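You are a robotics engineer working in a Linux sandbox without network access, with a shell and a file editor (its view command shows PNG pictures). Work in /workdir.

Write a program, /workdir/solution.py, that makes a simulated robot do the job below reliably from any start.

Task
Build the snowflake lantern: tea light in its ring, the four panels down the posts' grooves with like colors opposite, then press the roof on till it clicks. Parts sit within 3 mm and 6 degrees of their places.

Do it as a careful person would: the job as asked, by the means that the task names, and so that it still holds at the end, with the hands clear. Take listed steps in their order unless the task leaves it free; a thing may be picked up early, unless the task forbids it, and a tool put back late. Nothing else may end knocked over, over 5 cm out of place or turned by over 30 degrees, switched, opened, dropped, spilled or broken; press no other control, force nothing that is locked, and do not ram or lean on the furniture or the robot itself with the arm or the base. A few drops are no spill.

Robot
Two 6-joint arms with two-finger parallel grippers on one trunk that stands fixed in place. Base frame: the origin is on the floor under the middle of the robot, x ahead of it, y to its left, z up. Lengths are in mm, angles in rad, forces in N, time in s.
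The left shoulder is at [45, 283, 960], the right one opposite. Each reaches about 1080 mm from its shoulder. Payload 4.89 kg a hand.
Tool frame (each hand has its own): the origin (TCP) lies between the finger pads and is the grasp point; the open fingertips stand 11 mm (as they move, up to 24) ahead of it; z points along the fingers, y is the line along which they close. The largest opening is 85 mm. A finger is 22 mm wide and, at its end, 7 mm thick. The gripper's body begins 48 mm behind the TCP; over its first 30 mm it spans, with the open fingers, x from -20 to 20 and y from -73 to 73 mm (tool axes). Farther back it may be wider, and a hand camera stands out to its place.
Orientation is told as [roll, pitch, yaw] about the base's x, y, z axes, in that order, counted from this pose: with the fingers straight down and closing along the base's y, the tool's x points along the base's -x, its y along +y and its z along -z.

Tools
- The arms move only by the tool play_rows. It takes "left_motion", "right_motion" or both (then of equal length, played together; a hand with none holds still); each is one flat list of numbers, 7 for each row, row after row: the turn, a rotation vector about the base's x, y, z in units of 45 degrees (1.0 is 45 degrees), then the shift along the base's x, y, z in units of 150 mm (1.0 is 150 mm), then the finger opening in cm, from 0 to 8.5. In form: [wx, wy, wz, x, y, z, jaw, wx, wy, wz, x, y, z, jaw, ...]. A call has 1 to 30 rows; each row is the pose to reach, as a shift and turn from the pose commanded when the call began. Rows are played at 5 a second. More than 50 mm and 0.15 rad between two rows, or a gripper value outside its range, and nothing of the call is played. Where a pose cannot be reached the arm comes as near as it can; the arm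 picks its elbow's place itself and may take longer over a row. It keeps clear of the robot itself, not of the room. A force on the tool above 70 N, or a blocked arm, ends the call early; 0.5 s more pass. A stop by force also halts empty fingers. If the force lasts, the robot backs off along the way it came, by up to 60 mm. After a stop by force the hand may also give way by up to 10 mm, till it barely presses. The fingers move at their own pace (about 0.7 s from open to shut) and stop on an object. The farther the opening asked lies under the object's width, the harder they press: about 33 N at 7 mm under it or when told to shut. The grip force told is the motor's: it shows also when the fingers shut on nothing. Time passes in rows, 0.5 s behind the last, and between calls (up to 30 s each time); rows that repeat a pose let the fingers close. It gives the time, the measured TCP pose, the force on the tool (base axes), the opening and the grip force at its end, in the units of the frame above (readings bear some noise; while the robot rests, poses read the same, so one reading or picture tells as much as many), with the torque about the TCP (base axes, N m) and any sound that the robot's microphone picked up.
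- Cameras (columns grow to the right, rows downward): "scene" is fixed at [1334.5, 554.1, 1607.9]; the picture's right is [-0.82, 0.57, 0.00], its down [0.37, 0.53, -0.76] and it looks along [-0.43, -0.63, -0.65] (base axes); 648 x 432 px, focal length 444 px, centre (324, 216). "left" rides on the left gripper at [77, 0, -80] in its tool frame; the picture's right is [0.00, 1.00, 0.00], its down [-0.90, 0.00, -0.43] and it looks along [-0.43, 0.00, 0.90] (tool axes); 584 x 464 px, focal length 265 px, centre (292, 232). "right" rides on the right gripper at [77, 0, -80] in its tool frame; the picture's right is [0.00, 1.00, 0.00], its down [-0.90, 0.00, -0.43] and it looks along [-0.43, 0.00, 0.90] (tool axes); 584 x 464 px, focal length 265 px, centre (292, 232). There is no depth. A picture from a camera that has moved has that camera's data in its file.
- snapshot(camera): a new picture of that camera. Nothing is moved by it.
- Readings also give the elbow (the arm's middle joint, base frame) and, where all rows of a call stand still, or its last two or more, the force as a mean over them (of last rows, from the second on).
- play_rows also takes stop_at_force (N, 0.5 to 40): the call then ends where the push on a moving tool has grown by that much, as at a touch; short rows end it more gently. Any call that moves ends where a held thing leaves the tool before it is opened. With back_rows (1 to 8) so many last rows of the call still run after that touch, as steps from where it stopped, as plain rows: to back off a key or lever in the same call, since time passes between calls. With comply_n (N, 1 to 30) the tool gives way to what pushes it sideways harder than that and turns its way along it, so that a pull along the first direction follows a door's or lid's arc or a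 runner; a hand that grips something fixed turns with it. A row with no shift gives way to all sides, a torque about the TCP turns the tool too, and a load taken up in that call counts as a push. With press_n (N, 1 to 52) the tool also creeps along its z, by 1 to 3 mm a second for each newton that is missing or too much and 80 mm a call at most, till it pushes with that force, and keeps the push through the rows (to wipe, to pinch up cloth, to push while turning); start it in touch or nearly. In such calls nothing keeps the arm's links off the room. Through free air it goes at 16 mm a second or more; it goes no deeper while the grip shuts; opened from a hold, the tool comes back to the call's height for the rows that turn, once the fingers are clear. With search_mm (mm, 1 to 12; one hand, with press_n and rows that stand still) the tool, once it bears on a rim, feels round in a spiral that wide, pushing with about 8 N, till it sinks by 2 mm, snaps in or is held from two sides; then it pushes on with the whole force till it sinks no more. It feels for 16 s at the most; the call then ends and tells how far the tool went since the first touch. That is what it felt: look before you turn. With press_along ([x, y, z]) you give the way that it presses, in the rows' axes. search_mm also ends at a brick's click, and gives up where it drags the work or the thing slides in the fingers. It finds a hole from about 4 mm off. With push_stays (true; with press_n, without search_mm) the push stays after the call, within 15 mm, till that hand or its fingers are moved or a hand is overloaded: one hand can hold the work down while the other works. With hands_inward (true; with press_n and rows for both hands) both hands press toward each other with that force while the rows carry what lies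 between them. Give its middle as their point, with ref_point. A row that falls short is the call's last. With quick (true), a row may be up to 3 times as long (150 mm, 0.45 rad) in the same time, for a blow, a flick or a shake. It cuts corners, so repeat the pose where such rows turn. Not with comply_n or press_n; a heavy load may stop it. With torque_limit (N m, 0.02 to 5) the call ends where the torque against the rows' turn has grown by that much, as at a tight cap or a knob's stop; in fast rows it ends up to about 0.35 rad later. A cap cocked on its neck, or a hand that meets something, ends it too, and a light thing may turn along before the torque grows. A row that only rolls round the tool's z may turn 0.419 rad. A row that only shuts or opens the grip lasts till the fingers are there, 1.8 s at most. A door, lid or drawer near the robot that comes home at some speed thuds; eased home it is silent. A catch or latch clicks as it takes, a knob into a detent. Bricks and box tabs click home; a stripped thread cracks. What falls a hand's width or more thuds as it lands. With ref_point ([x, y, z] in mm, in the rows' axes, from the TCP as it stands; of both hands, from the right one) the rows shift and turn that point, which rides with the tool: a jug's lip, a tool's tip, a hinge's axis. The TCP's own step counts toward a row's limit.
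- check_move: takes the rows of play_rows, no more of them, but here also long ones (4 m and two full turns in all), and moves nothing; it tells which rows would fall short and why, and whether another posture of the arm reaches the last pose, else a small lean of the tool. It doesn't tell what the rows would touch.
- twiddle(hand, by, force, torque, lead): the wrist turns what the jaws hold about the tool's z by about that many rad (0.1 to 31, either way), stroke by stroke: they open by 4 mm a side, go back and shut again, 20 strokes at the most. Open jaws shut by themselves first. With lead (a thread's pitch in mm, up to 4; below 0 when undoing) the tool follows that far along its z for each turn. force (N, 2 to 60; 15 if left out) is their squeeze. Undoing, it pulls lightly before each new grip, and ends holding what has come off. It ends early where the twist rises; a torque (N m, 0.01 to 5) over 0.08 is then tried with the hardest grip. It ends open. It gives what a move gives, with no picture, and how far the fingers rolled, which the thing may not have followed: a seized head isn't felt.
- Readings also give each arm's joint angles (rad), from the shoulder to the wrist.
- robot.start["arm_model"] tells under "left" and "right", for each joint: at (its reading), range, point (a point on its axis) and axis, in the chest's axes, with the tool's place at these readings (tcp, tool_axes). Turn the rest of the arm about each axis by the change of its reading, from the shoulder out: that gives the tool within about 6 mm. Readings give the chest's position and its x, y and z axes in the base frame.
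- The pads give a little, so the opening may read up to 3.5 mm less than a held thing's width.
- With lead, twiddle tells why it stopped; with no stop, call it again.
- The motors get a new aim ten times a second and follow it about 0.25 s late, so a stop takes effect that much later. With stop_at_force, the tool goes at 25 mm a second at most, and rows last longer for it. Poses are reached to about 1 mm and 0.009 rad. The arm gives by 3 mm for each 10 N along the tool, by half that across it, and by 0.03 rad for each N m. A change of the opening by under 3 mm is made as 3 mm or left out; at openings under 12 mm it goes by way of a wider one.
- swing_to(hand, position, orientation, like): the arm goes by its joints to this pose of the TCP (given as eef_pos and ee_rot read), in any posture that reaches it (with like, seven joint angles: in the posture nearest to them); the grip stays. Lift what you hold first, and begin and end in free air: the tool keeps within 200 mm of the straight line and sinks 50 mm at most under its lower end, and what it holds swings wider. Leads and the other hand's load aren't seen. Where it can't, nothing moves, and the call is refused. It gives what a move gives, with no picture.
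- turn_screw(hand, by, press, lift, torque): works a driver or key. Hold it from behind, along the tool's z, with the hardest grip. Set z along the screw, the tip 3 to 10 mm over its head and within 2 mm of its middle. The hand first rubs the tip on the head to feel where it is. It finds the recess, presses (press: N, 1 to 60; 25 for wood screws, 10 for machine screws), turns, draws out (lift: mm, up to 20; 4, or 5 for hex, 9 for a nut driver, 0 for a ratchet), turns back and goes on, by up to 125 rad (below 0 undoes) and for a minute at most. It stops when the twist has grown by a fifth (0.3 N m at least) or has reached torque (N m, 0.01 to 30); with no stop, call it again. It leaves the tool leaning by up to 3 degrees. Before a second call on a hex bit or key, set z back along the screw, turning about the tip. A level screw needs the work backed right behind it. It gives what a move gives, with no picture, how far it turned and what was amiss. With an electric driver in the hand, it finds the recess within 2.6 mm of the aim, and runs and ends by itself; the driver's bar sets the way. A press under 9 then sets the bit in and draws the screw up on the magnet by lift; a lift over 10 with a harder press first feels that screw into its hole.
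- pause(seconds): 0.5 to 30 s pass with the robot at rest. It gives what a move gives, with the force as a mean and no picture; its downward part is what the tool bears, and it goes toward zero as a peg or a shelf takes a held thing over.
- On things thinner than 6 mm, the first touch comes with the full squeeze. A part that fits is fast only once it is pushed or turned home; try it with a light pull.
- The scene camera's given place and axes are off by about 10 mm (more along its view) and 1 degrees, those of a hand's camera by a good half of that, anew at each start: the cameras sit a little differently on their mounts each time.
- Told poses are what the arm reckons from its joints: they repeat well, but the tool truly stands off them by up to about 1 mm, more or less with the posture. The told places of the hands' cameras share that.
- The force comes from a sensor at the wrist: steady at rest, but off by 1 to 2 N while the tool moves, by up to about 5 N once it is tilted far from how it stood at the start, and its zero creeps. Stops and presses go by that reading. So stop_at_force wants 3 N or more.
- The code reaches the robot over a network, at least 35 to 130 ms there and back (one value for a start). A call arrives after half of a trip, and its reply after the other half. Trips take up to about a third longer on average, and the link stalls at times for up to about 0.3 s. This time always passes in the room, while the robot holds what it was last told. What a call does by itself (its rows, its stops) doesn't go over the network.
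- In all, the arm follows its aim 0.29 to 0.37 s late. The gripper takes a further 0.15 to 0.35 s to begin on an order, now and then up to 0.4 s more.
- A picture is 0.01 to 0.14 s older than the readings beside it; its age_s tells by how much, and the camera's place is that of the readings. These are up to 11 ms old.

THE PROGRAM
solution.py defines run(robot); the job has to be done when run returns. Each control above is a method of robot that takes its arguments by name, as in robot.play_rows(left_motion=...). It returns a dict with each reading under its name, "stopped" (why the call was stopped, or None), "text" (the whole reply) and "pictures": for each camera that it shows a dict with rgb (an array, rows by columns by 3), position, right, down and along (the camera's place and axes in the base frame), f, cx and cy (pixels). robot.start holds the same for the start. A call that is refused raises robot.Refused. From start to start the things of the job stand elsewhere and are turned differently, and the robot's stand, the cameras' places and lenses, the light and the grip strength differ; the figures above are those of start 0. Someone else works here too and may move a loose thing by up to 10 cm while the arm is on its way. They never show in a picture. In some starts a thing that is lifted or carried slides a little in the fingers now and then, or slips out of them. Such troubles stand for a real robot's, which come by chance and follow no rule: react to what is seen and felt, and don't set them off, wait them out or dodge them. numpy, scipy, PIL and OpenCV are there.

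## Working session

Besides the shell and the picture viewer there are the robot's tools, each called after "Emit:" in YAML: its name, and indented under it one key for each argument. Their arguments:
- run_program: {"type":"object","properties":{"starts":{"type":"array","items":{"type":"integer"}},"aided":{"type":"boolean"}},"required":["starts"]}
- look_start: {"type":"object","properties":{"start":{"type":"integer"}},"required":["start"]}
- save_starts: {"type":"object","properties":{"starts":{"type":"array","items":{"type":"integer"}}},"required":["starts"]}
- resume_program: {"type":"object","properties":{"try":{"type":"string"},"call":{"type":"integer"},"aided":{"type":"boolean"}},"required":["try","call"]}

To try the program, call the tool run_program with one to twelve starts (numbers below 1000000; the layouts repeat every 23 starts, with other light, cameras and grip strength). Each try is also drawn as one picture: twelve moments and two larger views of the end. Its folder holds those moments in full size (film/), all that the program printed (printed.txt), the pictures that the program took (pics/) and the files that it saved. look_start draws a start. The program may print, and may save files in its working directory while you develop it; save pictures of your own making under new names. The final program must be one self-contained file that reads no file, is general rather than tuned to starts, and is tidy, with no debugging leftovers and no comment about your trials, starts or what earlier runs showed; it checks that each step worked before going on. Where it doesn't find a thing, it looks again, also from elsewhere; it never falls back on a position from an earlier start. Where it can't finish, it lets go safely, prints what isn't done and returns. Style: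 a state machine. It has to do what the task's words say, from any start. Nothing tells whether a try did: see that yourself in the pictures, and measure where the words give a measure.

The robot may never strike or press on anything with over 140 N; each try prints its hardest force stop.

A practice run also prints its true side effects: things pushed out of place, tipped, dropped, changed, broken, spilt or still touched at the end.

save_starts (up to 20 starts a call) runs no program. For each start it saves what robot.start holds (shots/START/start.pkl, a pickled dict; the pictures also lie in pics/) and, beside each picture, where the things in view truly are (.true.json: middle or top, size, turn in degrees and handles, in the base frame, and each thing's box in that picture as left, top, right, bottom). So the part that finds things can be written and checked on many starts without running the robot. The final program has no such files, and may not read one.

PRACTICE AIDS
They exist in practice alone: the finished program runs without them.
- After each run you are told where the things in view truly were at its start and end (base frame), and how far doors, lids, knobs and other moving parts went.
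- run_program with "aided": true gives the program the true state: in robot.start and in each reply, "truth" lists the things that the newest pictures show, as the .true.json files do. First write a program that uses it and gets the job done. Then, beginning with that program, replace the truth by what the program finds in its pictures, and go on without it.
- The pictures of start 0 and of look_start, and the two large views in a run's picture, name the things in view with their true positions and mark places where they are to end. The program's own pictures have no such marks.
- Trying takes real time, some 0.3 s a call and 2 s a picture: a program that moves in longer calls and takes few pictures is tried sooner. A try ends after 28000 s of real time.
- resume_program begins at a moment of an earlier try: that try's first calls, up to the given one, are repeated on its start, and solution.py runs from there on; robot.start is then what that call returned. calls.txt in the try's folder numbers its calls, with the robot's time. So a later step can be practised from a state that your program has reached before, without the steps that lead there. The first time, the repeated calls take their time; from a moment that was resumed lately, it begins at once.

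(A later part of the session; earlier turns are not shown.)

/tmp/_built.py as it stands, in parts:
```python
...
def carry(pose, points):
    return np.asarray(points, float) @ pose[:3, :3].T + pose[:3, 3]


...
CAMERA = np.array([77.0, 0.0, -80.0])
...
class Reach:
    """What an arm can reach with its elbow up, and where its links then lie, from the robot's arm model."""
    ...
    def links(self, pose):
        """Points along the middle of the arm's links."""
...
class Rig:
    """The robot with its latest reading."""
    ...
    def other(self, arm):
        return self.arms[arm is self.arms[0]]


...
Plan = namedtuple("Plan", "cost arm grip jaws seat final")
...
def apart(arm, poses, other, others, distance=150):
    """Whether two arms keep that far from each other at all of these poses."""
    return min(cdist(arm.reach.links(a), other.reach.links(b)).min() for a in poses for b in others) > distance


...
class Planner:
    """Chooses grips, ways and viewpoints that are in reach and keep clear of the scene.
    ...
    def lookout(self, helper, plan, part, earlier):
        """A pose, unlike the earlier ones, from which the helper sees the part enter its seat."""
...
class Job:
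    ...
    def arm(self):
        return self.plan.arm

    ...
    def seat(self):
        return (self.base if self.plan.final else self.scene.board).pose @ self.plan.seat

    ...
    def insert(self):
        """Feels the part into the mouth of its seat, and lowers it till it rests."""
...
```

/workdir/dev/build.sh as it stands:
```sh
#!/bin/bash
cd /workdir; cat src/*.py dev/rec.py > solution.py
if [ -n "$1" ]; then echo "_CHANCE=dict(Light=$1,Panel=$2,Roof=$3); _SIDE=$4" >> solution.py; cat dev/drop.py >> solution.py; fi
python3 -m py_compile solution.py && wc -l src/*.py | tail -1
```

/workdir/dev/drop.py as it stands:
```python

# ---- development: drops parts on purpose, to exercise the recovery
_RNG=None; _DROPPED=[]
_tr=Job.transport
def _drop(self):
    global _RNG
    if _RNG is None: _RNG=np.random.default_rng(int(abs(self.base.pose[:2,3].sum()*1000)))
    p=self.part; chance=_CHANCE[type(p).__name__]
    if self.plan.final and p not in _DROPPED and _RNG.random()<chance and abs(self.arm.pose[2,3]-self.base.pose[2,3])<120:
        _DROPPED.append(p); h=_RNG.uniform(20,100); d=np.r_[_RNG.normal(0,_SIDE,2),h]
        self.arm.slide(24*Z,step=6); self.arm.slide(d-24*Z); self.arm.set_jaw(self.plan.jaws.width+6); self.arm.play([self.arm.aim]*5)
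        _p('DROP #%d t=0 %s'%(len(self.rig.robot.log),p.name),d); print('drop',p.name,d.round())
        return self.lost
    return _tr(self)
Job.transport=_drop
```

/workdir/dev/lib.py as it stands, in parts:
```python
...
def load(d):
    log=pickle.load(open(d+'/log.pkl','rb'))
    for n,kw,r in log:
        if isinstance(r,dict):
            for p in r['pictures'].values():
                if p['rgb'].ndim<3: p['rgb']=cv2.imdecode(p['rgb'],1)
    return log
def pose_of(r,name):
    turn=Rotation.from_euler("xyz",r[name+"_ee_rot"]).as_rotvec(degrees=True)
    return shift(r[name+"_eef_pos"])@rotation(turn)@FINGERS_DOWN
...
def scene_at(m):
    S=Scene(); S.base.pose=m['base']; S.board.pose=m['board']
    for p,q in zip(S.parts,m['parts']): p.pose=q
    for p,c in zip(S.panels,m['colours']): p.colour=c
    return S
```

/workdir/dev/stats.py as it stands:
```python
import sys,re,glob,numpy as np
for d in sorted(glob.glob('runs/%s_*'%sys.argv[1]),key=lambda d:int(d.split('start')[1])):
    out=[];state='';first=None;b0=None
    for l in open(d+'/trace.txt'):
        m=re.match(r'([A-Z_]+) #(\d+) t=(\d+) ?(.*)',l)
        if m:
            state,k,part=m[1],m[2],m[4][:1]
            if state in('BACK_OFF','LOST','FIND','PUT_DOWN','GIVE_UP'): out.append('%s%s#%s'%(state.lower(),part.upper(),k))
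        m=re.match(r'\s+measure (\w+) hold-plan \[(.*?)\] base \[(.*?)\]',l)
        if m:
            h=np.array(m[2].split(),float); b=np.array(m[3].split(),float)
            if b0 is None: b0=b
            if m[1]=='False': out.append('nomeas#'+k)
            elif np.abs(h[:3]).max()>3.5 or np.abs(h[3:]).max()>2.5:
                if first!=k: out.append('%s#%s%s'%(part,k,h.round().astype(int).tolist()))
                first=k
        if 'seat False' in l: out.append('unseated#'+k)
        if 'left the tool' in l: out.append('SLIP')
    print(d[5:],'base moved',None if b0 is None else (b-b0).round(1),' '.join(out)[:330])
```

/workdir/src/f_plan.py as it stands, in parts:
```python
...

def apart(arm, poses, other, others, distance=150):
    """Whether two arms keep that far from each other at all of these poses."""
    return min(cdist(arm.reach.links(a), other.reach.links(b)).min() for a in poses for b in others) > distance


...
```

Emit:
run_program:
  starts: [135,136,137,138,139,140,141,142]

```text
start 135: the program ran to its end; ended at 462 s after 237 calls; force stops 0; side effects: none; picture: runs/020_start135/film.png
truly, at the start (base frame, mm): battery tea light middle [770.0, -158.0, 826.0], turned 104.0 degrees; red lantern panel middle [794.0, 172.0, 856.0], turned -90.0 degrees; green lantern panel middle [882.0, 172.0, 856.0], turned -90.0 degrees; green lantern panel middle [794.0, 64.0, 856.0], turned -90.0 degrees; lantern roof middle [823.0, -316.0, 837.0], turned -147.0 degrees
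truly, at the end (base frame, mm): green lantern panel middle [838.0, -9.0, 868.0], turned 0.0 degrees; red lantern panel middle [797.0, -50.0, 868.0], turned -90.0 degrees; green lantern panel middle [838.0, -91.0, 868.0], turned -180.0 degrees; lantern roof middle [838.0, -50.0, 938.0], turned -180.0 degrees
drop green panel [-6. -2. 78.]
drop red panel [-1.  1. 95.]
The lantern is built.
t=462 calls=238 {'find': 2, 'approach': 8, 'lost': 2, 'pick_up': 1}

start 136: the program ran to its end; ended at 346 s after 181 calls; force stops 0; side effects: none; picture: runs/020_start136/film.png
truly, at the start (base frame, mm): battery tea light middle [845.0, -194.0, 826.0], turned -17.0 degrees; red lantern panel middle [794.0, 122.0, 856.0], turned -90.0 degrees; green lantern panel middle [882.0, 122.0, 856.0], turned -90.0 degrees; red lantern panel middle [882.0, 14.0, 856.0], turned -90.0 degrees; green lantern panel middle [794.0, 14.0, 856.0], turned -90.0 degrees; lantern roof middle [825.0, -337.0, 837.0], turned 78.0 degrees
truly, at the end (base frame, mm): red lantern panel middle [797.0, -100.0, 868.0], turned 90.0 degrees; green lantern panel middle [838.0, -59.0, 868.0], turned 0.0 degrees; green lantern panel middle [838.0, -141.0, 868.0], turned 0.0 degrees; lantern roof middle [838.0, -100.0, 938.0], turned 90.0 degrees
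The lantern is built.
t=346 calls=182 {'approach': 6}

start 137: the program ran to its end; ended at 499 s after 252 calls; force stops 0; side effects: none; picture: runs/020_start137/film.png
truly, at the start (base frame, mm): battery tea light middle [943.0, 186.0, 824.0], turned 158.0 degrees; red lantern panel middle [794.0, 272.0, 856.0], turned -90.0 degrees; green lantern panel middle [882.0, 272.0, 856.0], turned -90.0 degrees; red lantern panel middle [882.0, 164.0, 856.0], turned -90.0 degrees; green lantern panel middle [794.0, 164.0, 856.0], turned -90.0 degrees; lantern roof middle [869.0, -99.0, 837.0], turned 93.0 degrees; lantern base middle [838.0, 50.0, 862.0], turned -90.0 degrees
truly, at the end (base frame, mm): red lantern panel middle [837.0, 9.0, 868.0], turned -180.0 degrees; red lantern panel middle [837.0, 91.0, 868.0], turned 0.0 degrees; green lantern panel middle [797.0, 50.0, 868.0], turned -90.0 degrees; lantern roof middle [837.0, 50.0, 938.0], turned 90.0 degrees
drop red panel [-2. -1. 30.]
The lantern is built.
t=499 calls=253 {'find': 1, 'approach': 8, 'back_off': 1, 'lost': 1, 'pick_up': 1}

start 138: the program ran to its end; ended at 514 s after 296 calls; force stops 0; side effects: none; picture: runs/020_start138/film.png
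truly, at the start (base frame, mm): battery tea light middle [728.0, -29.0, 822.0], turned 88.0 degrees; red lantern panel middle [794.0, 222.0, 856.0], turned -90.0 degrees; green lantern panel middle [882.0, 222.0, 856.0], turned -90.0 degrees; red lantern panel middle [882.0, 114.0, 856.0], turned -90.0 degrees; green lantern panel middle [794.0, 114.0, 856.0], turned -90.0 degrees; lantern roof middle [938.0, -254.0, 836.0], turned -39.0 degrees; lantern base middle [838.0, 0.0, 862.0], turned -90.0 degrees
truly, at the end (base frame, mm): red lantern panel middle [879.0, 0.0, 868.0], turned -90.0 degrees; green lantern panel middle [838.0, -41.0, 868.0], turned -180.0 degrees; red lantern panel middle [797.0, 0.0, 868.0], turned -90.0 degrees; green lantern panel middle [838.0, 41.0, 868.0], turned 0.0 degrees; lantern roof middle [838.0, 0.0, 938.0], turned 0.0 degrees
drop red panel [ 5. -1. 74.]
drop green panel [-4. -3. 58.]
drop green panel [-0. -1. 35.]
The lantern is built.
t=514 calls=297 {'find': 3, 'approach': 9, 'lost': 3, 'pick_up': 2}

start 139: the program ran to its end; ended at 452 s after 234 calls; force stops 0; side effects: none; picture: runs/020_start139/film.png
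truly, at the start (base frame, mm): battery tea light middle [726.0, -185.0, 822.0], turned -132.0 degrees; red lantern panel middle [794.0, 172.0, 856.0], turned -90.0 degrees; green lantern panel middle [882.0, 172.0, 856.0], turned -90.0 degrees; red lantern panel middle [882.0, 64.0, 856.0], turned -90.0 degrees; green lantern panel middle [794.0, 64.0, 856.0], turned -90.0 degrees; lantern roof middle [878.0, -308.0, 837.0], turned -6.0 degrees; teal sparkle pen middle [977.0, -415.0, 806.0], turned 92.0 degrees; lantern base middle [838.0, -50.0, 862.0], turned -90.0 degrees; teal pen cap middle [979.0, -470.0, 806.0], turned 92.0 degrees
truly, at the end (base frame, mm): red lantern panel middle [879.0, -50.0, 868.0], turned -90.0 degrees; green lantern panel middle [838.0, -9.0, 868.0], turned 0.0 degrees; red lantern panel middle [797.0, -50.0, 868.0], turned -90.0 degrees; green lantern panel middle [838.0, -91.0, 868.0], turned 0.0 degrees; lantern roof middle [838.0, -50.0, 938.0], turned 0.0 degrees
drop tea light [-4. -1. 32.]
drop red panel [-1.  0. 27.]
drop green panel [ 1.  6. 56.]
The lantern is built.
t=452 calls=235 {'find': 3, 'approach': 9, 'lost': 3}

start 140: the program ran to its end; ended at 367 s after 197 calls; force stops 0; side effects: none; picture: runs/020_start140/film.png
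truly, at the start (base frame, mm): battery tea light middle [724.0, 10.0, 822.0], turned -49.0 degrees; red lantern panel middle [794.0, 172.0, 856.0], turned -90.0 degrees; green lantern panel middle [882.0, 172.0, 856.0], turned -90.0 degrees; red lantern panel middle [882.0, 64.0, 856.0], turned -90.0 degrees; green lantern panel middle [794.0, 64.0, 856.0], turned -90.0 degrees; lantern roof middle [885.0, -291.0, 837.0], turned 81.0 degrees; lantern base middle [838.0, -50.0, 862.0], turned -90.0 degrees; lantern project board middle [838.0, -50.0, 812.0], turned -90.0 degrees
truly, at the end (base frame, mm): red lantern panel middle [879.0, -50.0, 868.0], turned -89.0 degrees; green lantern panel middle [837.0, -9.0, 868.0], turned 1.0 degrees; red lantern panel middle [797.0, -50.0, 868.0], turned -89.0 degrees; green lantern panel middle [838.0, -91.0, 868.0], turned 1.0 degrees; lantern roof middle [838.0, -50.0, 938.0], turned 91.0 degrees
drop red panel [-1.  7. 73.]
The lantern is built.
t=367 calls=198 {'find': 1, 'approach': 7, 'lost': 1}

start 141: the program ran to its end; ended at 556 s after 296 calls; force stops 0; side effects: none; picture: runs/020_start141/film.png
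truly, at the start (base frame, mm): battery tea light middle [892.0, -139.0, 824.0], turned 74.0 degrees; red lantern panel middle [744.0, 172.0, 856.0], turned -90.0 degrees; green lantern panel middle [832.0, 172.0, 856.0], turned -90.0 degrees; red lantern panel middle [832.0, 64.0, 856.0], turned -90.0 degrees; green lantern panel middle [744.0, 64.0, 856.0], turned -90.0 degrees; lantern roof middle [843.0, -265.0, 837.0], turned -81.0 degrees; lantern base middle [788.0, -50.0, 862.0], turned -90.0 degrees
truly, at the end (base frame, mm): green lantern panel middle [788.0, -9.0, 868.0], turned 180.0 degrees; red lantern panel middle [747.0, -50.0, 868.0], turned -90.0 degrees; green lantern panel middle [788.0, -91.0, 868.0], turned 0.0 degrees; lantern roof middle [788.0, -50.0, 938.0], turned -90.0 degrees
drop tea light [ 3. -1. 33.]
drop red panel [-0.  1. 37.]
drop green panel [ 1.  3. 42.]
drop red panel [-1. -5. 32.]
drop roof [ 1.  4. 36.]
The lantern is built.
t=556 calls=297 {'find': 5, 'approach': 12, 'lost': 5}

start 142: the program ran to its end; ended at 498 s after 281 calls; force stops 0; side effects: none; picture: runs/020_start142/film.png
truly, at the start (base frame, mm): battery tea light middle [930.0, -194.0, 826.0], turned -50.0 degrees; red lantern panel middle [794.0, 72.0, 856.0], turned -90.0 degrees; green lantern panel middle [882.0, 72.0, 856.0], turned -90.0 degrees; red lantern panel middle [882.0, -36.0, 856.0], turned -90.0 degrees; green lantern panel middle [794.0, -36.0, 856.0], turned -90.0 degrees; lantern roof middle [802.0, -386.0, 837.0], turned -132.0 degrees; lantern base middle [838.0, -150.0, 862.0], turned -90.0 degrees
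truly, at the end (base frame, mm): red lantern panel middle [797.0, -150.0, 868.0], turned -90.0 degrees; green lantern panel middle [838.0, -110.0, 868.0], turned 0.0 degrees; green lantern panel middle [838.0, -191.0, 868.0], turned 180.0 degrees; lantern roof middle [838.0, -150.0, 938.0], turned -90.0 degrees
drop green panel [-4. -2. 65.]
drop green panel [-1. -1. 38.]
The lantern is built.
t=498 calls=282 {'find': 2, 'approach': 8, 'back_off': 2, 'lost': 2, 'pick_up': 1}
```

View /workdir/runs/020_start138/film.png

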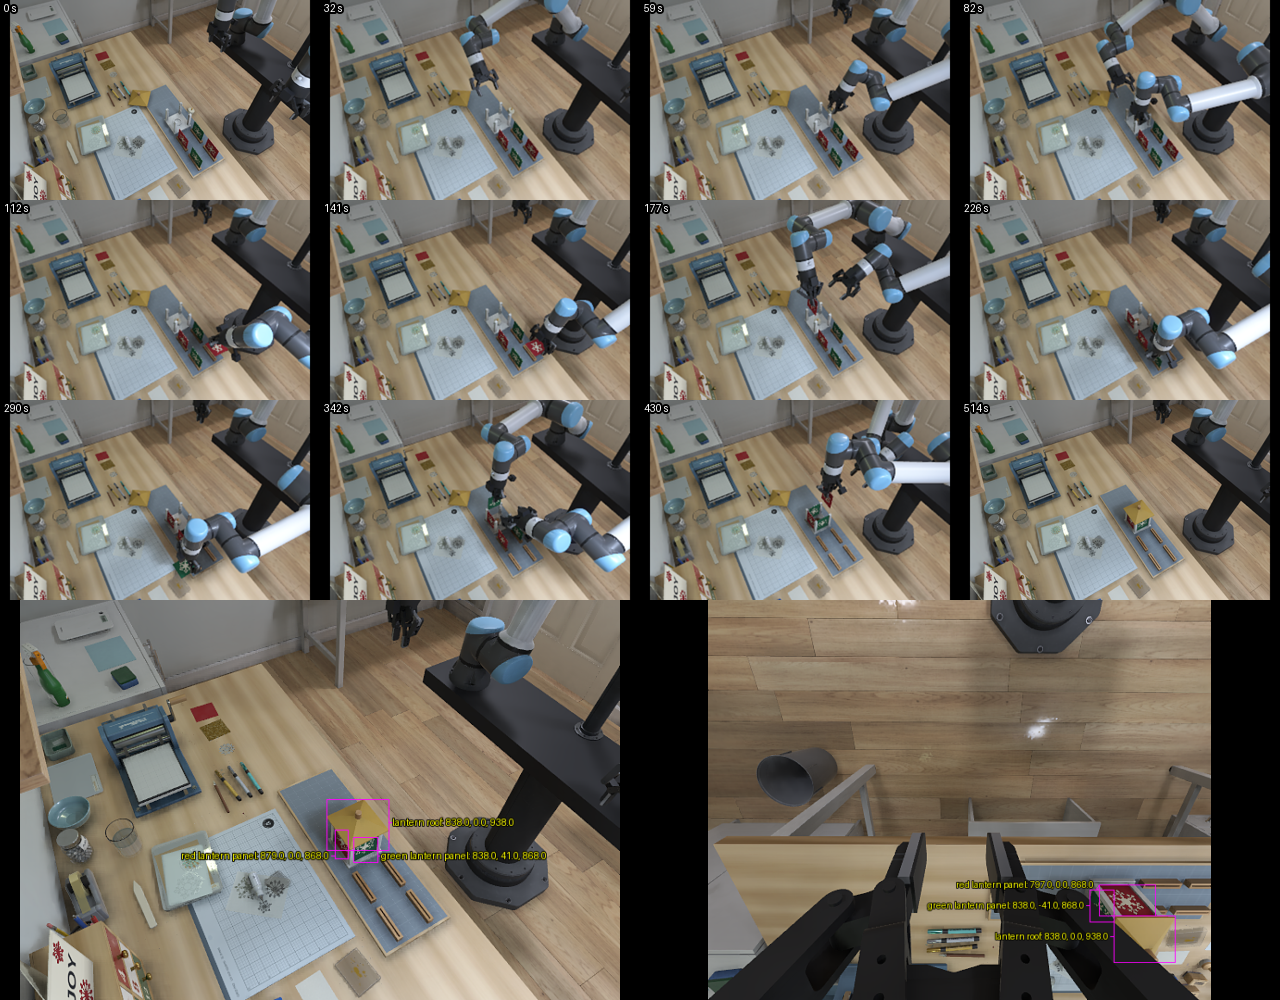

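```bash
cd /workdir; for s in 137 142; do grep -n -B22 -A12 BACK_OFF runs/020_start$s/trace.txt | cut -c1-190; echo ======; done; python3 dev/stats.py 020
```

```text
112-   plan left c1.6 lean80 z39 rest None ('red panel', (array([733., 272., 808.]), 77))
113-PICK_UP #116 t=255 red panel
114-   width 76.0 force [-0.7 -0.4 -0.1]
115-HOLD_OUT #120 t=265 red panel
116-   width 76.0 force [-1.3 -0.3 -0.5]
117-TAKE_OVER #123 t=272 red panel
118-      conf red panel True 0.98/51 1.00/35 {'pale': 1.0, 'panel': 1.0}
119-   width 2.0 force [-2.3  0.6 -0.6]
120-TRANSPORT #134 t=291 red panel
121-WATCH #137 t=297 red panel
122-   eye [  0.5 197.9 182.9] w 2.0
123-ALIGN #138 t=301 red panel
124-      base True 0.86/657
125-      conf red panel True 1.00/30 1.00/84 {'pale': 1.0, 'panel': 1.0}
126-   measure True hold-plan [ 0.9 -0.6  0.3 -0.1  0.1 -0. ] base [836.9  50.4   0.3]
127-   steer True #145 off 0.40 [-0.4  0.1 98.9 -0.1  0.2  0.1]
128-      base True 0.86/641
129-      conf red panel True 1.00/30 1.00/84 {'pale': 1.0, 'panel': 1.0}
130-   measure True hold-plan [ 1.  -0.3  0.6 -0.   0.1 -0.1] base [836.7  50.3   0.3]
131-INSERT #147 t=308 red panel
132-     [call 147] stopped in row 14 (right hand): the force on the tool changed by as much as was asked; the | None
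133-   lower 88.0 True h=91.9 [-0.5 -0.6  0.3]
134:BACK_OFF #148 t=313 red panel
135-ALIGN #149 t=314 red panel
136-      base True 0.88/639
137-      conf red panel True 1.00/30 1.00/84 {'pale': 1.0, 'panel': 1.0}
138-   measure True hold-plan [ 1.2 -0.3  0.4 -0.   0.   0. ] base [836.7  50.3   0.4]
139-   steer True #156 off 0.08 [-0.1 -0.1 98.9 -0.4 -0.4 -0. ]
140-      base True 0.87/638
141-      conf red panel True 1.00/30 1.00/84 {'pale': 1.0, 'panel': 1.0}
142-   measure True hold-plan [ 1.1 -0.5  0.6 -0.  -0.  -0. ] base [836.9  50.3   0.4]
143-INSERT #158 t=320 red panel
144-   lower 88.0 False h=88.2 [-0.5 -0.6  0.7]
145-   lower 5.0 False h=4.6 [-0.6 -0.6  0.7]
146-     [call 160] stopped in row 11 (right hand): the force on the tool changed by as much as was asked; the | None
======
171-CHOOSE #203 t=356 green panel
172-APPROACH #203 t=356 red panel
173-      conf red panel True 1.00/44 {}
174-   plan right c0.6 lean0 z74 final [-41.   0.] ('red panel', (array([794.,  71., 856.]), 2))
175-GRASP #205 t=361 red panel
176-   width 2.0 force [0.3 0.2 0.2]
177-TRANSPORT #209 t=367 red panel
178-WATCH #212 t=373 red panel
179-   eye [-327.4   -0.   197.8] w 2.0
180-ALIGN #213 t=377 red panel
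181-      base True 0.81/509
182-      conf red panel True 1.00/31 0.94/85 {'pale': 1.0, 'panel': 1.0}
183-   measure True hold-plan [ 0.6 -0.3  1.3 -0.   0.   0.2] base [ 838.1 -151.2    0.1]
184-   steer True #216 off 0.26 [ 0.2 -0.1 99.2 -0.  -0.1 -0.2]
185-      base True 0.81/440
186-      conf red panel True 1.00/31 0.94/84 {'pale': 1.0, 'panel': 1.0}
187-   measure True hold-plan [ 0.8 -0.1  0.6  0.1 -0.   0.2] base [ 837.9 -150.8    0.1]
188-INSERT #218 t=380 red panel
189-   lower 88.0 False h=88.4 [-0.1  0.2  0. ]
190-   lower 5.0 False h=5.8 [-0.3  0.   0.2]
191-     [call 220] ['row 5 (row 5: the arm would meet the other arm; short by 3.0 mm and 0.0 rad)']
192-   lower -5.0 True h=4.9 [-0.3  0.1  0.1]
193:BACK_OFF #221 t=391 red panel
194-ALIGN #222 t=396 red panel
195-      base True 0.81/440
196-      conf red panel True 1.00/31 1.00/84 {'pale': 1.0, 'panel': 1.0}
197-   measure True hold-plan [ 1.2 -0.3  0.9  0.1  0.   0.2] base [ 838.1 -150.6    0.1]
198-   steer True #225 off 0.25 [-0.   0.  99.1  0.1 -0.1  0.3]
199-      base True 0.76/441
200-      conf red panel True 1.00/31 0.96/85 {'pale': 1.0, 'panel': 1.0}
201-   measure True hold-plan [ 1.  -0.2  0.9  0.   0.   0.2] base [ 838.  -150.8    0.1]
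202-INSERT #227 t=397 red panel
203-   lower 88.0 False h=88.4 [-0.4  0.   0.7]
204-   lower 5.0 False h=5.8 [-0.1  0.   0.3]
205-     [call 229] ['row 5 (row 5: the arm would meet the other arm; short by 4.0 mm and 0.0 rad)']
206-   lower -5.0 True h=5.5 [-0.3  0.   0.6]
207:BACK_OFF #230 t=408 red panel
208-WATCH #232 t=413 red panel
209-   eye [-247.2  119.3  182.5] w 2.0
210-ALIGN #234 t=422 red panel
211-      base True 0.86/497
212-      conf red panel True 1.00/31 0.99/80 {'pale': 1.0, 'panel': 1.0}
213-   measure True hold-plan [ 0.7 -0.3  1.5 -0.1  0.1  0.2] base [ 838.1 -151.1    0. ]
214-   steer True #237 off 0.15 [ 0.   0.1 99.1 -0.1 -0.  -0.1]
215-      base True 0.86/449
216-      conf red panel True 1.00/31 0.92/79 {'pale': 1.0, 'panel': 1.0}
217-   measure True hold-plan [ 1.  -0.1  0.8  0.1  0.1  0.2] base [ 837.8 -150.7    0.1]
218-INSERT #239 t=424 red panel
219-   lower 88.0 False h=87.9 [-0.1 -0.1  0.1]
======
020_start135 base moved [-0.1  0.  -0.1] lostG#84 findG#87 lostR#176 findR#179
020_start136 base moved [-0.2  0.2  0. ] 
020_start137 base moved [-1.1 -0.4  0.1] unseated#33 lostR#105 findR#108 back_offR#148
020_start138 base moved [-0.7  1.  -0.1] lostR#57 findR#60 lostG#133 findG#136 lostG#152 findG#155
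020_start139 base moved [ 0.1 -0.2 -0.3] lostT#29 findT#32 lostR#73 findR#76 lostG#117 findG#120
020_start140 base moved [-1.  -0.7  0.7] lostR#130 findR#133
020_start141 base moved [ 0.  -0.2 -0.1] unseated#38 lostT#53 findT#56 lostR#101 findR#104 g#148[0, 0, -11, 0, -1, 0] lostG#173 findG#176 lostR#217 findR#220 r#238[-2, 1, -5, 0, 0, 0] lostR#262 findR#265
020_start142 base moved [-0.6  0.   0.1] lostG#110 findG#113 lostG#170 findG#173 back_offR#221 back_offR#230
```

```bash
cd /workdir; for s in 137 141; do sed -n '/^TAKE_STOCK/,/^APPROACH.*panel/p' runs/020_start$s/trace.txt | cut -c1-200; echo =====; done
```

```text
TAKE_STOCK #19 t=50 
      conf panel True 0.98/64 0.85/52 0.72/64 1.00/7 {'pale': 1.0, 'panel': 0.95}
      conf panel True 1.00/64 0.98/53 0.97/33 0.95/60 {'pale': 1.0, 'panel': 0.99}
      conf panel True 0.97/64 0.00/0 0.93/30 0.00/0 {'pale': 0.93, 'panel': 0.96}
      conf panel True 1.00/64 0.00/0 0.37/30 0.00/0 {'pale': 1.0, 'panel': 0.86}
      conf roof True 0.88/134 0.87/76 0.90/40 0.83/113 {'yellow': 0.98}
      conf tea light False 0.23/53 0.26/35 0.43/23 0.24/50 {'yellow': 0.04, 'cream': 0.32}
      conf tea light False 0.31/58 0.29/28 0.58/26 0.12/48 {'yellow': 0.0, 'cream': 0.34}
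      conf tea light False 0.20/60 0.39/41 0.26/38 0.35/60 {'yellow': 0.07, 'cream': 0.15}
      conf tea light False 0.11/61 0.30/53 0.40/45 0.11/57 {'yellow': 0.0, 'cream': 0.78}
      conf tea light True 0.00/0 1.00/10 0.99/70 0.93/72 {'yellow': 1.0, 'cream': 0.94}
   [('tea light', (array([946., 187., 828.]), 28)), ('green panel', (array([795., 164., 856.]), 2)), ('red panel', (array([883., 164., 856.]), 2)), ('red panel', (array([793., 270., 857.]), 2)), ('gre
CHOOSE #19 t=50 
APPROACH #19 t=50 tea light
      conf tea light True 0.94/63 {'yellow': 1.0, 'cream': 0.92}
   plan left c6.0 lean35 z27 rest [ -55. -240.] ('tea light', (array([945., 187., 829.]), 28))
GRASP #22 t=63 tea light
   width 36.5 force [-0.3 -0.1  0. ]
TRANSPORT #26 t=70 tea light
ALIGN #29 t=77 tea light
   steer True #30 off 0.14 [ 0.1 -0.1 24.3  0.3 -0.3  0. ]
INSERT #30 t=82 tea light
   lower 13.0 False h=12.8 [-0.9 -1.9 -2. ]
   lower 5.0 False h=5.3 [-0.7 -2.3 -2.4]
     [call 32] stopped in row 11 (left hand): the force on the tool changed by as much as was asked; the  | None
   lower -5.0 True h=0.7 [-1.  -2.4 -0.2]
RELEASE #33 t=90 tea light
      conf tea light True 1.00/89 0.94/89 {'yellow': 1.0, 'cream': 0.92}
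   seat False [ 0.4  0.5  0.2  0.3 -0.3 -0. ]
CHOOSE #38 t=98 tea light
APPROACH #38 t=98 tea light
      conf tea light True 0.99/88 {'yellow': 1.0, 'cream': 0.92}
   plan right c7.0 lean5 z28 final [0. 0.] ('tea light', (array([ 783., -190.,  832.]), 0))
GRASP #40 t=108 tea light
   width 36.5 force [-0.3 -0.5  0.5]
TRANSPORT #44 t=115 tea light
WATCH #47 t=121 tea light
   eye [ -0.6 265.7 156.7] w 36.5
ALIGN #48 t=126 tea light
      base True 0.88/775
      conf tea light True 0.90/60 0.86/50 {'yellow': 1.0, 'cream': 0.83}
   measure True hold-plan [-0.4  0.  -0.8 -0.7 -0.5  0. ] base [838.1  50.3  -0. ]
   steer True #54 off 0.25 [ 0.2  0.  99.1 -0.1 -0.1 -0.1]
   steer True #60 off 0.26 [ 0.2 -0.1  9.9  0.2  0.  -0.3]
      base True 0.86/522
      conf tea light True 0.95/60 0.88/52 {'yellow': 1.0, 'cream': 0.75}
   measure True hold-plan [-0.3  0.2 -0.7 -0.7 -0.2  0. ] base [838.1  50.2   0.1]
INSERT #62 t=140 tea light
   lower -1.0 False h=1.4 [-0.2 -0.5  3.8]
   lower 5.0 False h=1.4 [-0.2 -0.5  3.8]
     [call 63] stopped in row 5 (right hand): the force on the tool changed by as much as was asked; the  | None
   lower -5.0 True h=1.5 [ 0.2 -0.8  1.2]
RELEASE #64 t=146 tea light
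      base True 0.88/724
      conf tea light True 0.65/88 0.85/89 {'yellow': 1.0, 'cream': 0.96}
   seat True [-0.3  0.4  0.2 -0.1 -0.7 -0. ]
CHOOSE #70 t=159 tea light
APPROACH #70 t=159 green panel
=====
TAKE_STOCK #19 t=50 
      conf panel True 1.00/64 0.83/42 0.75/32 1.00/2 {'pale': 1.0, 'panel': 0.78}
      conf panel True 1.00/64 0.90/42 0.92/64 0.95/38 {'pale': 1.0, 'panel': 0.9}
      conf panel True 0.98/65 0.00/0 0.80/45 0.00/0 {'pale': 1.0, 'panel': 0.77}
      conf panel True 1.00/64 0.00/0 0.41/44 0.00/0 {'pale': 1.0, 'panel': 0.71}
      conf roof True 0.78/131 0.82/67 0.00/0 0.86/133 {'yellow': 0.98}
      conf tea light False 0.17/46 0.00/0 0.03/36 0.00/0 {'yellow': 0.19, 'cream': 0.68}
      conf tea light False 0.08/52 0.00/0 0.00/53 0.00/0 {'yellow': 0.25, 'cream': 0.74}
      conf tea light False 0.19/73 0.00/0 0.16/43 0.00/0 {'yellow': 0.06, 'cream': 0.48}
      conf tea light False 0.00/0 0.00/0 0.43/7 0.00/0 {}
      conf tea light True 0.69/45 0.83/53 0.90/89 0.91/58 {'yellow': 0.86, 'cream': 0.91}
   [('tea light', (array([ 895., -139.,  829.]), 28)), ('green panel', (array([745.,  63., 856.]), 2)), ('red panel', (array([833.,  64., 856.]), 2)), ('red panel', (array([744., 170., 858.]), 2)), ('
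CHOOSE #19 t=50 
APPROACH #19 t=50 tea light
      conf tea light True 0.92/87 {'yellow': 1.0, 'cream': 0.92}
   plan right c4.8 lean25 z28 rest [ -55. -240.] ('tea light', (array([ 895., -139.,  830.]), 29))
GRASP #21 t=58 tea light
   width 36.8 force [0.4 0.4 0.5]
TRANSPORT #25 t=64 tea light
ALIGN #28 t=70 tea light
   steer True #35 off 0.30 [ 0.3 -0.3 23.8 -0.   0.  -0.1]
INSERT #35 t=80 tea light
   lower 13.0 False h=13.9 [ 1.  -0.1 -0.2]
   lower 5.0 False h=4.5 [ 1.   0.  -0.5]
     [call 37] stopped in row 9 (right hand): the force on the tool changed by as much as was asked; the  | None
   lower -5.0 True h=0.8 [ 1.  -0.2  0.7]
RELEASE #38 t=87 tea light
      conf tea light True 0.00/0 0.99/89 {'yellow': 1.0, 'cream': 0.92}
   seat False [-0.   0.   0.7 -0.1 -0.3 -0. ]
CHOOSE #43 t=93 tea light
APPROACH #43 t=93 tea light
      conf tea light True 0.98/87 {'yellow': 1.0, 'cream': 1.0}
   plan right c0.1 lean0 z28 final [0. 0.] ('tea light', (array([ 733., -290.,  833.]), 0))
GRASP #45 t=96 tea light
   width 36.4 force [0.8 0.4 0.4]
DROP #53 t=0 tea light [ 2.8 -0.9 32.6]
LOST #53 t=108 tea light
CHOOSE #56 t=114 tea light
FIND #56 t=114 tea light
      conf tea light True 0.97/67 {'yellow': 1.0, 'cream': 1.0}
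   ('tea light', (array([ 736., -290.,  833.]), 6)) 
INSPECT #58 t=118 tea light
      conf tea light True 0.86/78 0.96/89 {'yellow': 1.0, 'cream': 1.0}
   ('tea light', (array([ 736., -291.,  833.]), 1)) 
CHOOSE #62 t=125 tea light
APPROACH #62 t=125 tea light
      conf tea light True 0.99/88 {'yellow': 1.0, 'cream': 1.0}
   plan right c0.1 lean0 z28 final [0. 0.] ('tea light', (array([ 736., -291.,  833.]), 0))
GRASP #64 t=129 tea light
   width 36.8 force [0.8 0.6 0.5]
TRANSPORT #68 t=135 tea light
WATCH #71 t=140 tea light
   eye [ -0.1 265.5 156.7] w 36.8
ALIGN #72 t=145 tea light
      base True 0.82/719
      conf tea light True 0.94/63 0.76/51 {'yellow': 1.0, 'cream': 0.83}
   measure True hold-plan [-0.3  0.1 -0.8  0.6  0.5  0. ] base [788.2 -50.4  -0.1]
   steer True #80 off 0.31 [-0.3  0.  98.3  0.2 -0.2  0. ]
   steer True #81 off 0.19 [ 0.  -0.2 10.9  0.2 -0.2  0. ]
      base True 0.80/546
      conf tea light True 0.90/63 0.81/47 {'yellow': 1.0, 'cream': 0.83}
   measure True hold-plan [-0.2  0.1 -1.4  0.4  0.6  0. ] base [788.1 -50.4  -0.1]
INSERT #83 t=155 tea light
   lower -1.0 False h=-0.2 [1.2 0.9 2.4]
   lower 5.0 False h=-0.2 [1.2 0.9 2.4]
     [call 84] stopped in row 4 (right hand): the force on the tool changed by as much as was asked; the  | None
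   lower -5.0 True h=-0.2 [0.8 0.4 1.2]
RELEASE #85 t=161 tea light
      base True 0.84/709
      conf tea light True 0.68/87 0.97/87 {'yellow': 1.0, 'cream': 0.96}
   seat True [ 0.3 -0.4 -0.  -0.3  0.4  0. ]
CHOOSE #91 t=172 tea light
APPROACH #91 t=172 red panel
=====
```

```bash
cd /workdir; cat dev/lib.py | head -70; grep -l "meet the other arm" runs/*/trace.txt
```

```text
import glob,pickle,sys,time,json,os
_src=''.join(open(f).read() for f in sorted(glob.glob('/workdir/src/*.py')))
open('/tmp/_built.py','w').write(_src)
exec(compile(_src,'/tmp/_built.py','exec'))
np.set_printoptions(precision=2,suppress=True,linewidth=170)
def load(d):
    log=pickle.load(open(d+'/log.pkl','rb'))
    for n,kw,r in log:
        if isinstance(r,dict):
            for p in r['pictures'].values():
                if p['rgb'].ndim<3: p['rgb']=cv2.imdecode(p['rgb'],1)
    return log
def pose_of(r,name):
    turn=Rotation.from_euler("xyz",r[name+"_ee_rot"]).as_rotvec(degrees=True)
    return shift(r[name+"_eef_pos"])@rotation(turn)@FINGERS_DOWN
def views_of(log,mounts=None):
    out=[];last=None
    for i,(n,kw,r) in enumerate(log):
        if not isinstance(r,dict): continue
        if 'left_eef_pos' in r: last=r
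        if n=='snapshot':
            c=kw['camera']
            hands=[Body(hand_shape(round(last[a+'_grip_width']),a!=c),pose_of(last,a)) for a in('left','right')]
            v=View(r['pictures'][c],(mounts or {}).get(c,np.eye(4)),hands); v.cam=c; v.i=i; v.reading=last; v.truth=r.get('truth'); v.raw=r['pictures'][c]['rgb']
            out.append(v)
    return out
def draw(v,bodies=(),scene=(),centre=None,half=None,sc=3,text=''):
    im=np.clip(v.rgb,0,255).astype(np.uint8)[...,::-1]
    x0=y0=0
    if centre is not None:
        c=v.project(np.asarray(centre,float)); x0,y0=int(c[0]-half),int(c[1]-half)
        im=cv2.warpAffine(im,np.float32([[1,0,-x0],[0,1,-y0]]),(2*half,2*half))
    im=cv2.resize(im,None,fx=sc,fy=sc,interpolation=cv2.INTER_CUBIC)
    for b in bodies:
        _,px,nr,st=v.features(b,scene)
        if len(px):
            off,s=v.find_edges(px,nr,1.5,st)
            for p,o,k in zip(px,off,s):
                q=((p-[x0,y0]+0.5)*sc-0.5)
                cv2.circle(im,(int(q[0]*16),int(q[1]*16)),14,(255,255,0) if abs(o)<0.8 and k>0 else (255,0,255),-1,cv2.LINE_AA,4)
    cv2.putText(im,text,(3,14),0,0.45,(0,255,255),1)
    return im
def sheet(ims,cols,out='v/a.png'):
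    h=max(i.shape[0] for i in ims); w=max(i.shape[1] for i in ims)
    ims=[cv2.copyMakeBorder(i,0,h-i.shape[0],0,w-i.shape[1],0) for i in ims]
    while len(ims)%cols: ims.append(ims[0]*0)
    cv2.imwrite(out,np.vstack([np.hstack(ims[i:i+cols]) for i in range(0,len(ims),cols)]))
DATA=sorted(glob.glob('/workdir/runs/00[78]_*'),key=lambda d:int(d.split('start')[1]))
def truth(log,name):
    return [t for t in log[0][2]['truth'] if name in t['name']]
def replay(d):
    log=load(d); marks=pickle.load(open(d+'/marks.pkl','rb'))
    mounts=[m for m in marks if m[1]=='calibrate'][0][2]['mounts']
    return log,marks,views_of(log,mounts)
def scene_at(m):
    S=Scene(); S.base.pose=m['base']; S.board.pose=m['board']
    for p,q in zip(S.parts,m['parts']): p.pose=q
    for p,c in zip(S.panels,m['colours']): p.colour=c
    return S
runs/019_start128/trace.txt
runs/019_start129/trace.txt
runs/020_start142/trace.txt
```

```bash
cd /workdir; cat > dev/t_meet.py <<'E'
import sys; sys.path.insert(0,'dev')
from lib import *
for d in sorted(glob.glob('runs/'+sys.argv[1])):
    log=pickle.load(open(d+'/log.pkl','rb')); st=log[0][2]
    R={n:Reach(st['arm_model'][n],np.array(st['chest position'])) for n in ('left','right')}
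    ds=[]
    for i,(n,kw,r) in enumerate(log):
        if isinstance(r,dict) and 'left_eef_pos' in r:
            a,b=(R[k].links(pose_of(r,k)) for k in R); D=cdist(a,b); j,k=np.unravel_index(D.argmin(),D.shape)
            if 'meet the other' in r['text']: print(d,i,'MEET %.0f'%D.min(),len(a)-j,len(b)-k,[v for k,v in r.items() if 'out of reach' in k])
            elif D.min()<165: ds.append('%d:%.0f(%d,%d)'%(i,D.min(),len(a)-j,len(b)-k))
    print(d,' '.join(ds[:12]))
E
python3 dev/t_meet.py '0[12][09]_*1[234]?'
```

```text
runs/019_start127 75:158(9,41) 78:162(9,41) 79:160(9,41) 80:160(9,41) 81:157(9,41) 82:160(9,41) 83:160(9,41) 86:160(9,41) 87:151(9,41) 88:151(9,41) 89:158(9,41) 92:159(9,41)
runs/019_start128 135 MEET 125 9 1 ['row 13 (row 13: the arm would meet the other arm; short by 22.0 mm and 0.0 rad)']
runs/019_start128 59:153(1,14) 60:152(1,14) 61:152(1,14) 170:158(1,1) 171:117(1,1) 172:117(1,1) 173:117(1,1) 174:117(1,1) 175:156(1,1) 238:152(1,1) 239:111(1,1) 240:111(1,1)
runs/019_start129 173 MEET 107 9 1 ['row 12 (row 12: the arm would meet the other arm; short by 17.0 mm and 0.052 rad)']
runs/019_start129 203 MEET 104 7 1 ['row 13 (row 13: the arm would meet the other arm; short by 24.0 mm and 0.0 rad)']
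runs/019_start129 205 MEET 104 7 1 ['row 2 (row 2: the arm would meet the other arm; short by 28.0 mm and 0.017 rad)']
runs/019_start129 8:159(9,1) 37:125(9,1) 96:132(6,1) 119:126(1,1) 120:126(1,1) 121:127(1,1) 122:127(1,1) 123:164(1,1) 199:144(9,1)
runs/019_start130 95:163(14,1) 96:162(14,1) 97:162(14,1) 179:160(14,1) 180:157(14,1) 181:157(14,1)
runs/019_start131 96:157(1,5) 132:125(1,1) 133:124(1,1) 134:124(1,1) 135:124(1,1) 136:157(1,1) 152:154(1,14) 153:152(1,14) 154:152(1,14) 238:162(14,1) 239:159(14,1) 240:159(14,1)
runs/019_start132 75:159(1,1) 76:119(1,1) 77:119(1,1) 78:118(1,1) 79:118(1,1) 80:154(1,1) 93:154(1,14) 94:152(1,14) 95:152(1,14)
runs/019_start133 105:150(1,1) 106:109(1,1) 107:108(1,1) 108:108(1,1) 109:108(1,1) 110:145(1,1) 254:161(1,1) 255:119(1,1) 256:119(1,1) 257:119(1,1) 258:119(1,1) 259:154(1,1)
runs/019_start134 83:152(1,14) 84:150(1,14) 85:150(1,14) 178:127(1,1) 179:126(1,1) 180:127(1,1) 181:127(1,1) 182:159(1,1) 254:128(1,1) 255:128(1,1) 256:128(1,1) 257:128(1,1)
runs/020_start135 66:154(1,14) 67:152(1,14) 68:152(1,14) 106:150(1,1) 107:109(1,1) 108:109(1,1) 109:109(1,1) 110:109(1,1) 111:140(1,1)
runs/020_start136 68:153(1,14) 69:151(1,14) 70:151(1,14) 145:157(1,14) 146:154(1,14) 147:155(1,14)
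runs/020_start137 87:156(14,1) 88:154(14,1) 89:154(14,1) 127:152(1,1) 128:110(1,1) 129:110(1,1) 130:109(1,1) 131:109(1,1) 132:141(1,1) 214:158(14,1) 215:156(14,1) 216:156(14,1)
runs/020_start138 79:150(1,1) 80:110(1,1) 81:110(1,1) 82:111(1,1) 83:111(1,1) 84:148(1,1) 175:123(1,1) 176:124(1,1) 177:124(1,1) 178:124(1,1) 179:163(1,1) 248:160(14,1)
runs/020_start139 99:155(1,14) 100:153(1,14) 101:153(1,14)
runs/020_start140 60:156(1,14) 61:155(1,14) 62:155(1,14) 155:158(14,1) 156:156(14,1) 157:156(14,1)
runs/020_start141 130:152(1,14) 131:150(1,14) 132:150(1,14) 244:160(14,1) 245:157(14,1) 246:157(14,1)
runs/020_start142 220 MEET 155 1 14 ['row 5 (row 5: the arm would meet the other arm; short by 3.0 mm and 0.0 rad)']
runs/020_start142 229 MEET 155 9 41 ['row 5 (row 5: the arm would meet the other arm; short by 4.0 mm and 0.0 rad)']
runs/020_start142 8:160(9,1) 92:154(1,14) 93:151(1,14) 94:151(1,14) 132:153(1,1) 133:111(1,1) 134:111(1,1) 135:111(1,1) 136:111(1,1) 137:142(1,1) 219:155(9,41) 228:155(9,41)
```

```bash
cd /workdir; cat dev/t_plan2.py | head -30; cat > dev/t_look.py <<'E'
import sys; sys.path.insert(0,'dev')
from lib import *
class R: pass
_ap=apart
seen=set()
for d in sorted(glob.glob('runs/'+sys.argv[1])):
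    log=pickle.load(open(d+'/log.pkl','rb')); marks=pickle.load(open(d+'/marks.pkl','rb'))
    r=R(); r.start=log[0][2]; rig=Rig(r); out=[]
    for k,name,m in marks:
        if name!='watch': continue
        S=scene_at(m); p=S.parts[m['part']]; arm=rig.arms[m['plan'][0]=='right']; P=Planner(rig.arms,S)
        plan=Plan(0,arm,m['plan'][1],p.jaws,m['plan'][2],True); eyes=[]
        for dist in (150,175):
            apart.__defaults__=(dist,)
            e=carry(inv(S.base.pose)@P.lookout(rig.other(arm),plan,p,[]),CAMERA); eyes.append(e.round())
        if norm(eyes[0]-eyes[1])>1: print(d[5:],p.name,arm.name,plan.seat[:2,3],*eyes)
E
python3 dev/t_look.py '020_*'
```

```text
import sys; sys.path.insert(0,'dev')
from lib import *
class R:
    def __init__(s,st): s.start=st
d='runs/'+sys.argv[1]; log,marks,views=replay(d)
k,_,m=[m for m in marks if m[1]=='inspect' and m[2]['parts'][m[2]['part']] is not None and m[0]>int(sys.argv[2])][0]
S=scene_at(m); rig=Rig(R(log[0][2])); P=Planner(rig.arms,S); p=S.parts[m['part']]
print(carry(inv(S.board.pose),p.centre),p.pose[:3,:3].T, P.plan_pick_up(p))
best=[]
for arm in rig.arms:
    for g in p.edge_grips():
        c=P.reach_cost(arm,p.pose,g.pose)
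        if c<np.inf:
            tool=raised(p.pose,4)@g.pose
            best.append((clearance(hand_shape(82),tool,S.without(p)),arm.name,[round(clearance(hand_shape(82),tool,[b]),1) for b in S.without(p)],g.pose[2,3].round(),angle(tool[:3,2],-Z).round()))
for b in sorted(best)[::-1][:5]: print(b)
sheet([draw(v,[p],S,p.centre,150,2) for v in views if v.i<k][-2:],2)
020_start135 panel right [41. -0.] [-197.   -0.  183.] [-189.   61.  183.]
020_start135 panel left [-41.   0.] [-271.  -62.  183.] [-317.  -74.  198.]
020_start136 panel right [41. -0.] [-197.    0.  183.] [-189.   62.  183.]
020_start136 panel right [-41.   0.] [-317.   75.  198.] [-243.  203.  198.]
020_start137 panel left [41. -0.] [-197.   -0.  183.] [-189.  -62.  183.]
020_start137 panel left [-41.   0.] [-327.    1.  198.] [-289. -142.  198.]
020_start138 panel right [41. -0.] [-197.    0.  183.] [-189.   62.  183.]
020_start138 panel left [-41.   0.] [-327.    0.  198.] [-317.  -74.  198.]
020_start139 panel right [41. -0.] [-197.   -1.  183.] [-189.   61.  183.]
020_start139 panel left [-41.   0.] [-271.  -62.  182.] [-317.  -75.  198.]
020_start140 panel right [41. -0.] [-197.    0.  183.] [-189.   62.  183.]
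020_start140 panel left [-41.   0.] [-279.    2.  182.] [-272.  -59.  182.]
020_start141 panel right [41. -0.] [-189.   61.  183.] [-235.   74.  198.]
020_start141 panel left [-41.   0.] [-271.  -62.  183.] [-317.  -75.  198.]
020_start142 panel right [41. -0.] [-189.   62.  183.] [-235.   74.  198.]
020_start142 panel right [-41.   0.] [-327.    0.  198.] [-288.  143.  198.]
020_start142 panel right [-41.   0.] [-327.    1.  198.] [-288.  143.  198.]
```

```bash
cd /workdir; sed -i 's/def apart(arm, poses, other, others, distance=150)/def apart(arm, poses, other, others, distance=162)/' src/f_plan.py; sed -i 's/(150,175)/(150,162)/' dev/t_look.py; python3 dev/t_look.py '020_*'; cat dev/resume.py
```

```text
020_start135 panel right [41. -0.] [-197.   -0.  183.] [-189.   61.  183.]
020_start136 panel right [41. -0.] [-197.    0.  183.] [-189.   62.  183.]
020_start136 panel right [-41.   0.] [-317.   75.  198.] [-288.  144.  198.]
020_start137 panel left [41. -0.] [-197.   -0.  183.] [-189.  -62.  183.]
020_start137 panel left [-41.   0.] [-327.    1.  198.] [-318.  -73.  198.]
020_start138 panel left [-41.   0.] [-327.    0.  198.] [-317.  -74.  198.]
020_start139 panel right [41. -0.] [-197.   -1.  183.] [-189.   61.  183.]
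020_start140 panel right [41. -0.] [-197.    0.  183.] [-189.   62.  183.]
020_start140 panel left [-41.   0.] [-279.    2.  182.] [-272.  -59.  182.]
020_start141 panel right [41. -0.] [-189.   61.  183.] [-235.   74.  198.]
020_start141 panel left [-41.   0.] [-271.  -62.  183.] [-327.   -1.  198.]
020_start142 panel right [41. -0.] [-189.   62.  183.] [-235.   74.  198.]
020_start142 panel right [-41.   0.] [-327.    0.  198.] [-317.   74.  198.]
020_start142 panel right [-41.   0.] [-327.    1.  198.] [-317.   75.  198.]
# resume.py RUN_startN call [extra.py] : dev build that restores the job's state as it was after that call
import sys,pickle,base64,glob
d,K=sys.argv[1],int(sys.argv[2])
log=pickle.load(open('/workdir/runs/%s/log.pkl'%d,'rb')); marks=pickle.load(open('/workdir/runs/%s/marks.pkl'%d,'rb'))
m=[m for m in marks if m[0]>=K+1 and m[1] in ('inspect','take_stock','release','lost','choose')][0]; print('state after',m[0]-1,m[1])
start={k:v for k,v in log[0][2].items() if k!='pictures'}
for n,kw,r in log[:K+1]:
    if isinstance(r,dict) and 'left_eef_pos' in r: start.update({k:v for k,v in r.items() if k!='pictures'})
blob=base64.b64encode(pickle.dumps((start,m[2]))).decode()
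src=''.join(open(f).read() for f in sorted(glob.glob('/workdir/src/*.py')))+open('/workdir/dev/rec.py').read()
src+='''
import base64
_START,_M=_pk.loads(base64.b64decode(%r))
def _first(job): return job.choose
def _run(rec):
    rec.start={**_START,'pictures':{}}; rec.log[0]=('start',{},rec.start)
    job=Job(rec); S=job.scene; S.base.pose=_M['base']; S.board.pose=_M['board']
    for p,q,s in zip(S.parts,_M['parts'],_M['seats']):
        p.pose=q
        if s is not None: p.pose=S.base.pose@s; p.note_seat(S.base)
    for p,c in zip(S.panels,_M['colours']): p.colour=c; p.name=c+' panel'
    for a in job.arms: a.mount=_M['mounts'][a.name]
    job.part=S.parts[_M['part'] or 0]; _mark(job,'calibrate')
    job.survey=lambda: _first(job)
    job.run()
'''%blob
for f in sys.argv[3:]: src+=open(f).read()
open('/workdir/solution.py','w').write(src)
```

```bash
cd /workdir; dev/build.sh; cp -r src /tmp/src_021
```

```text
 1706 total
```

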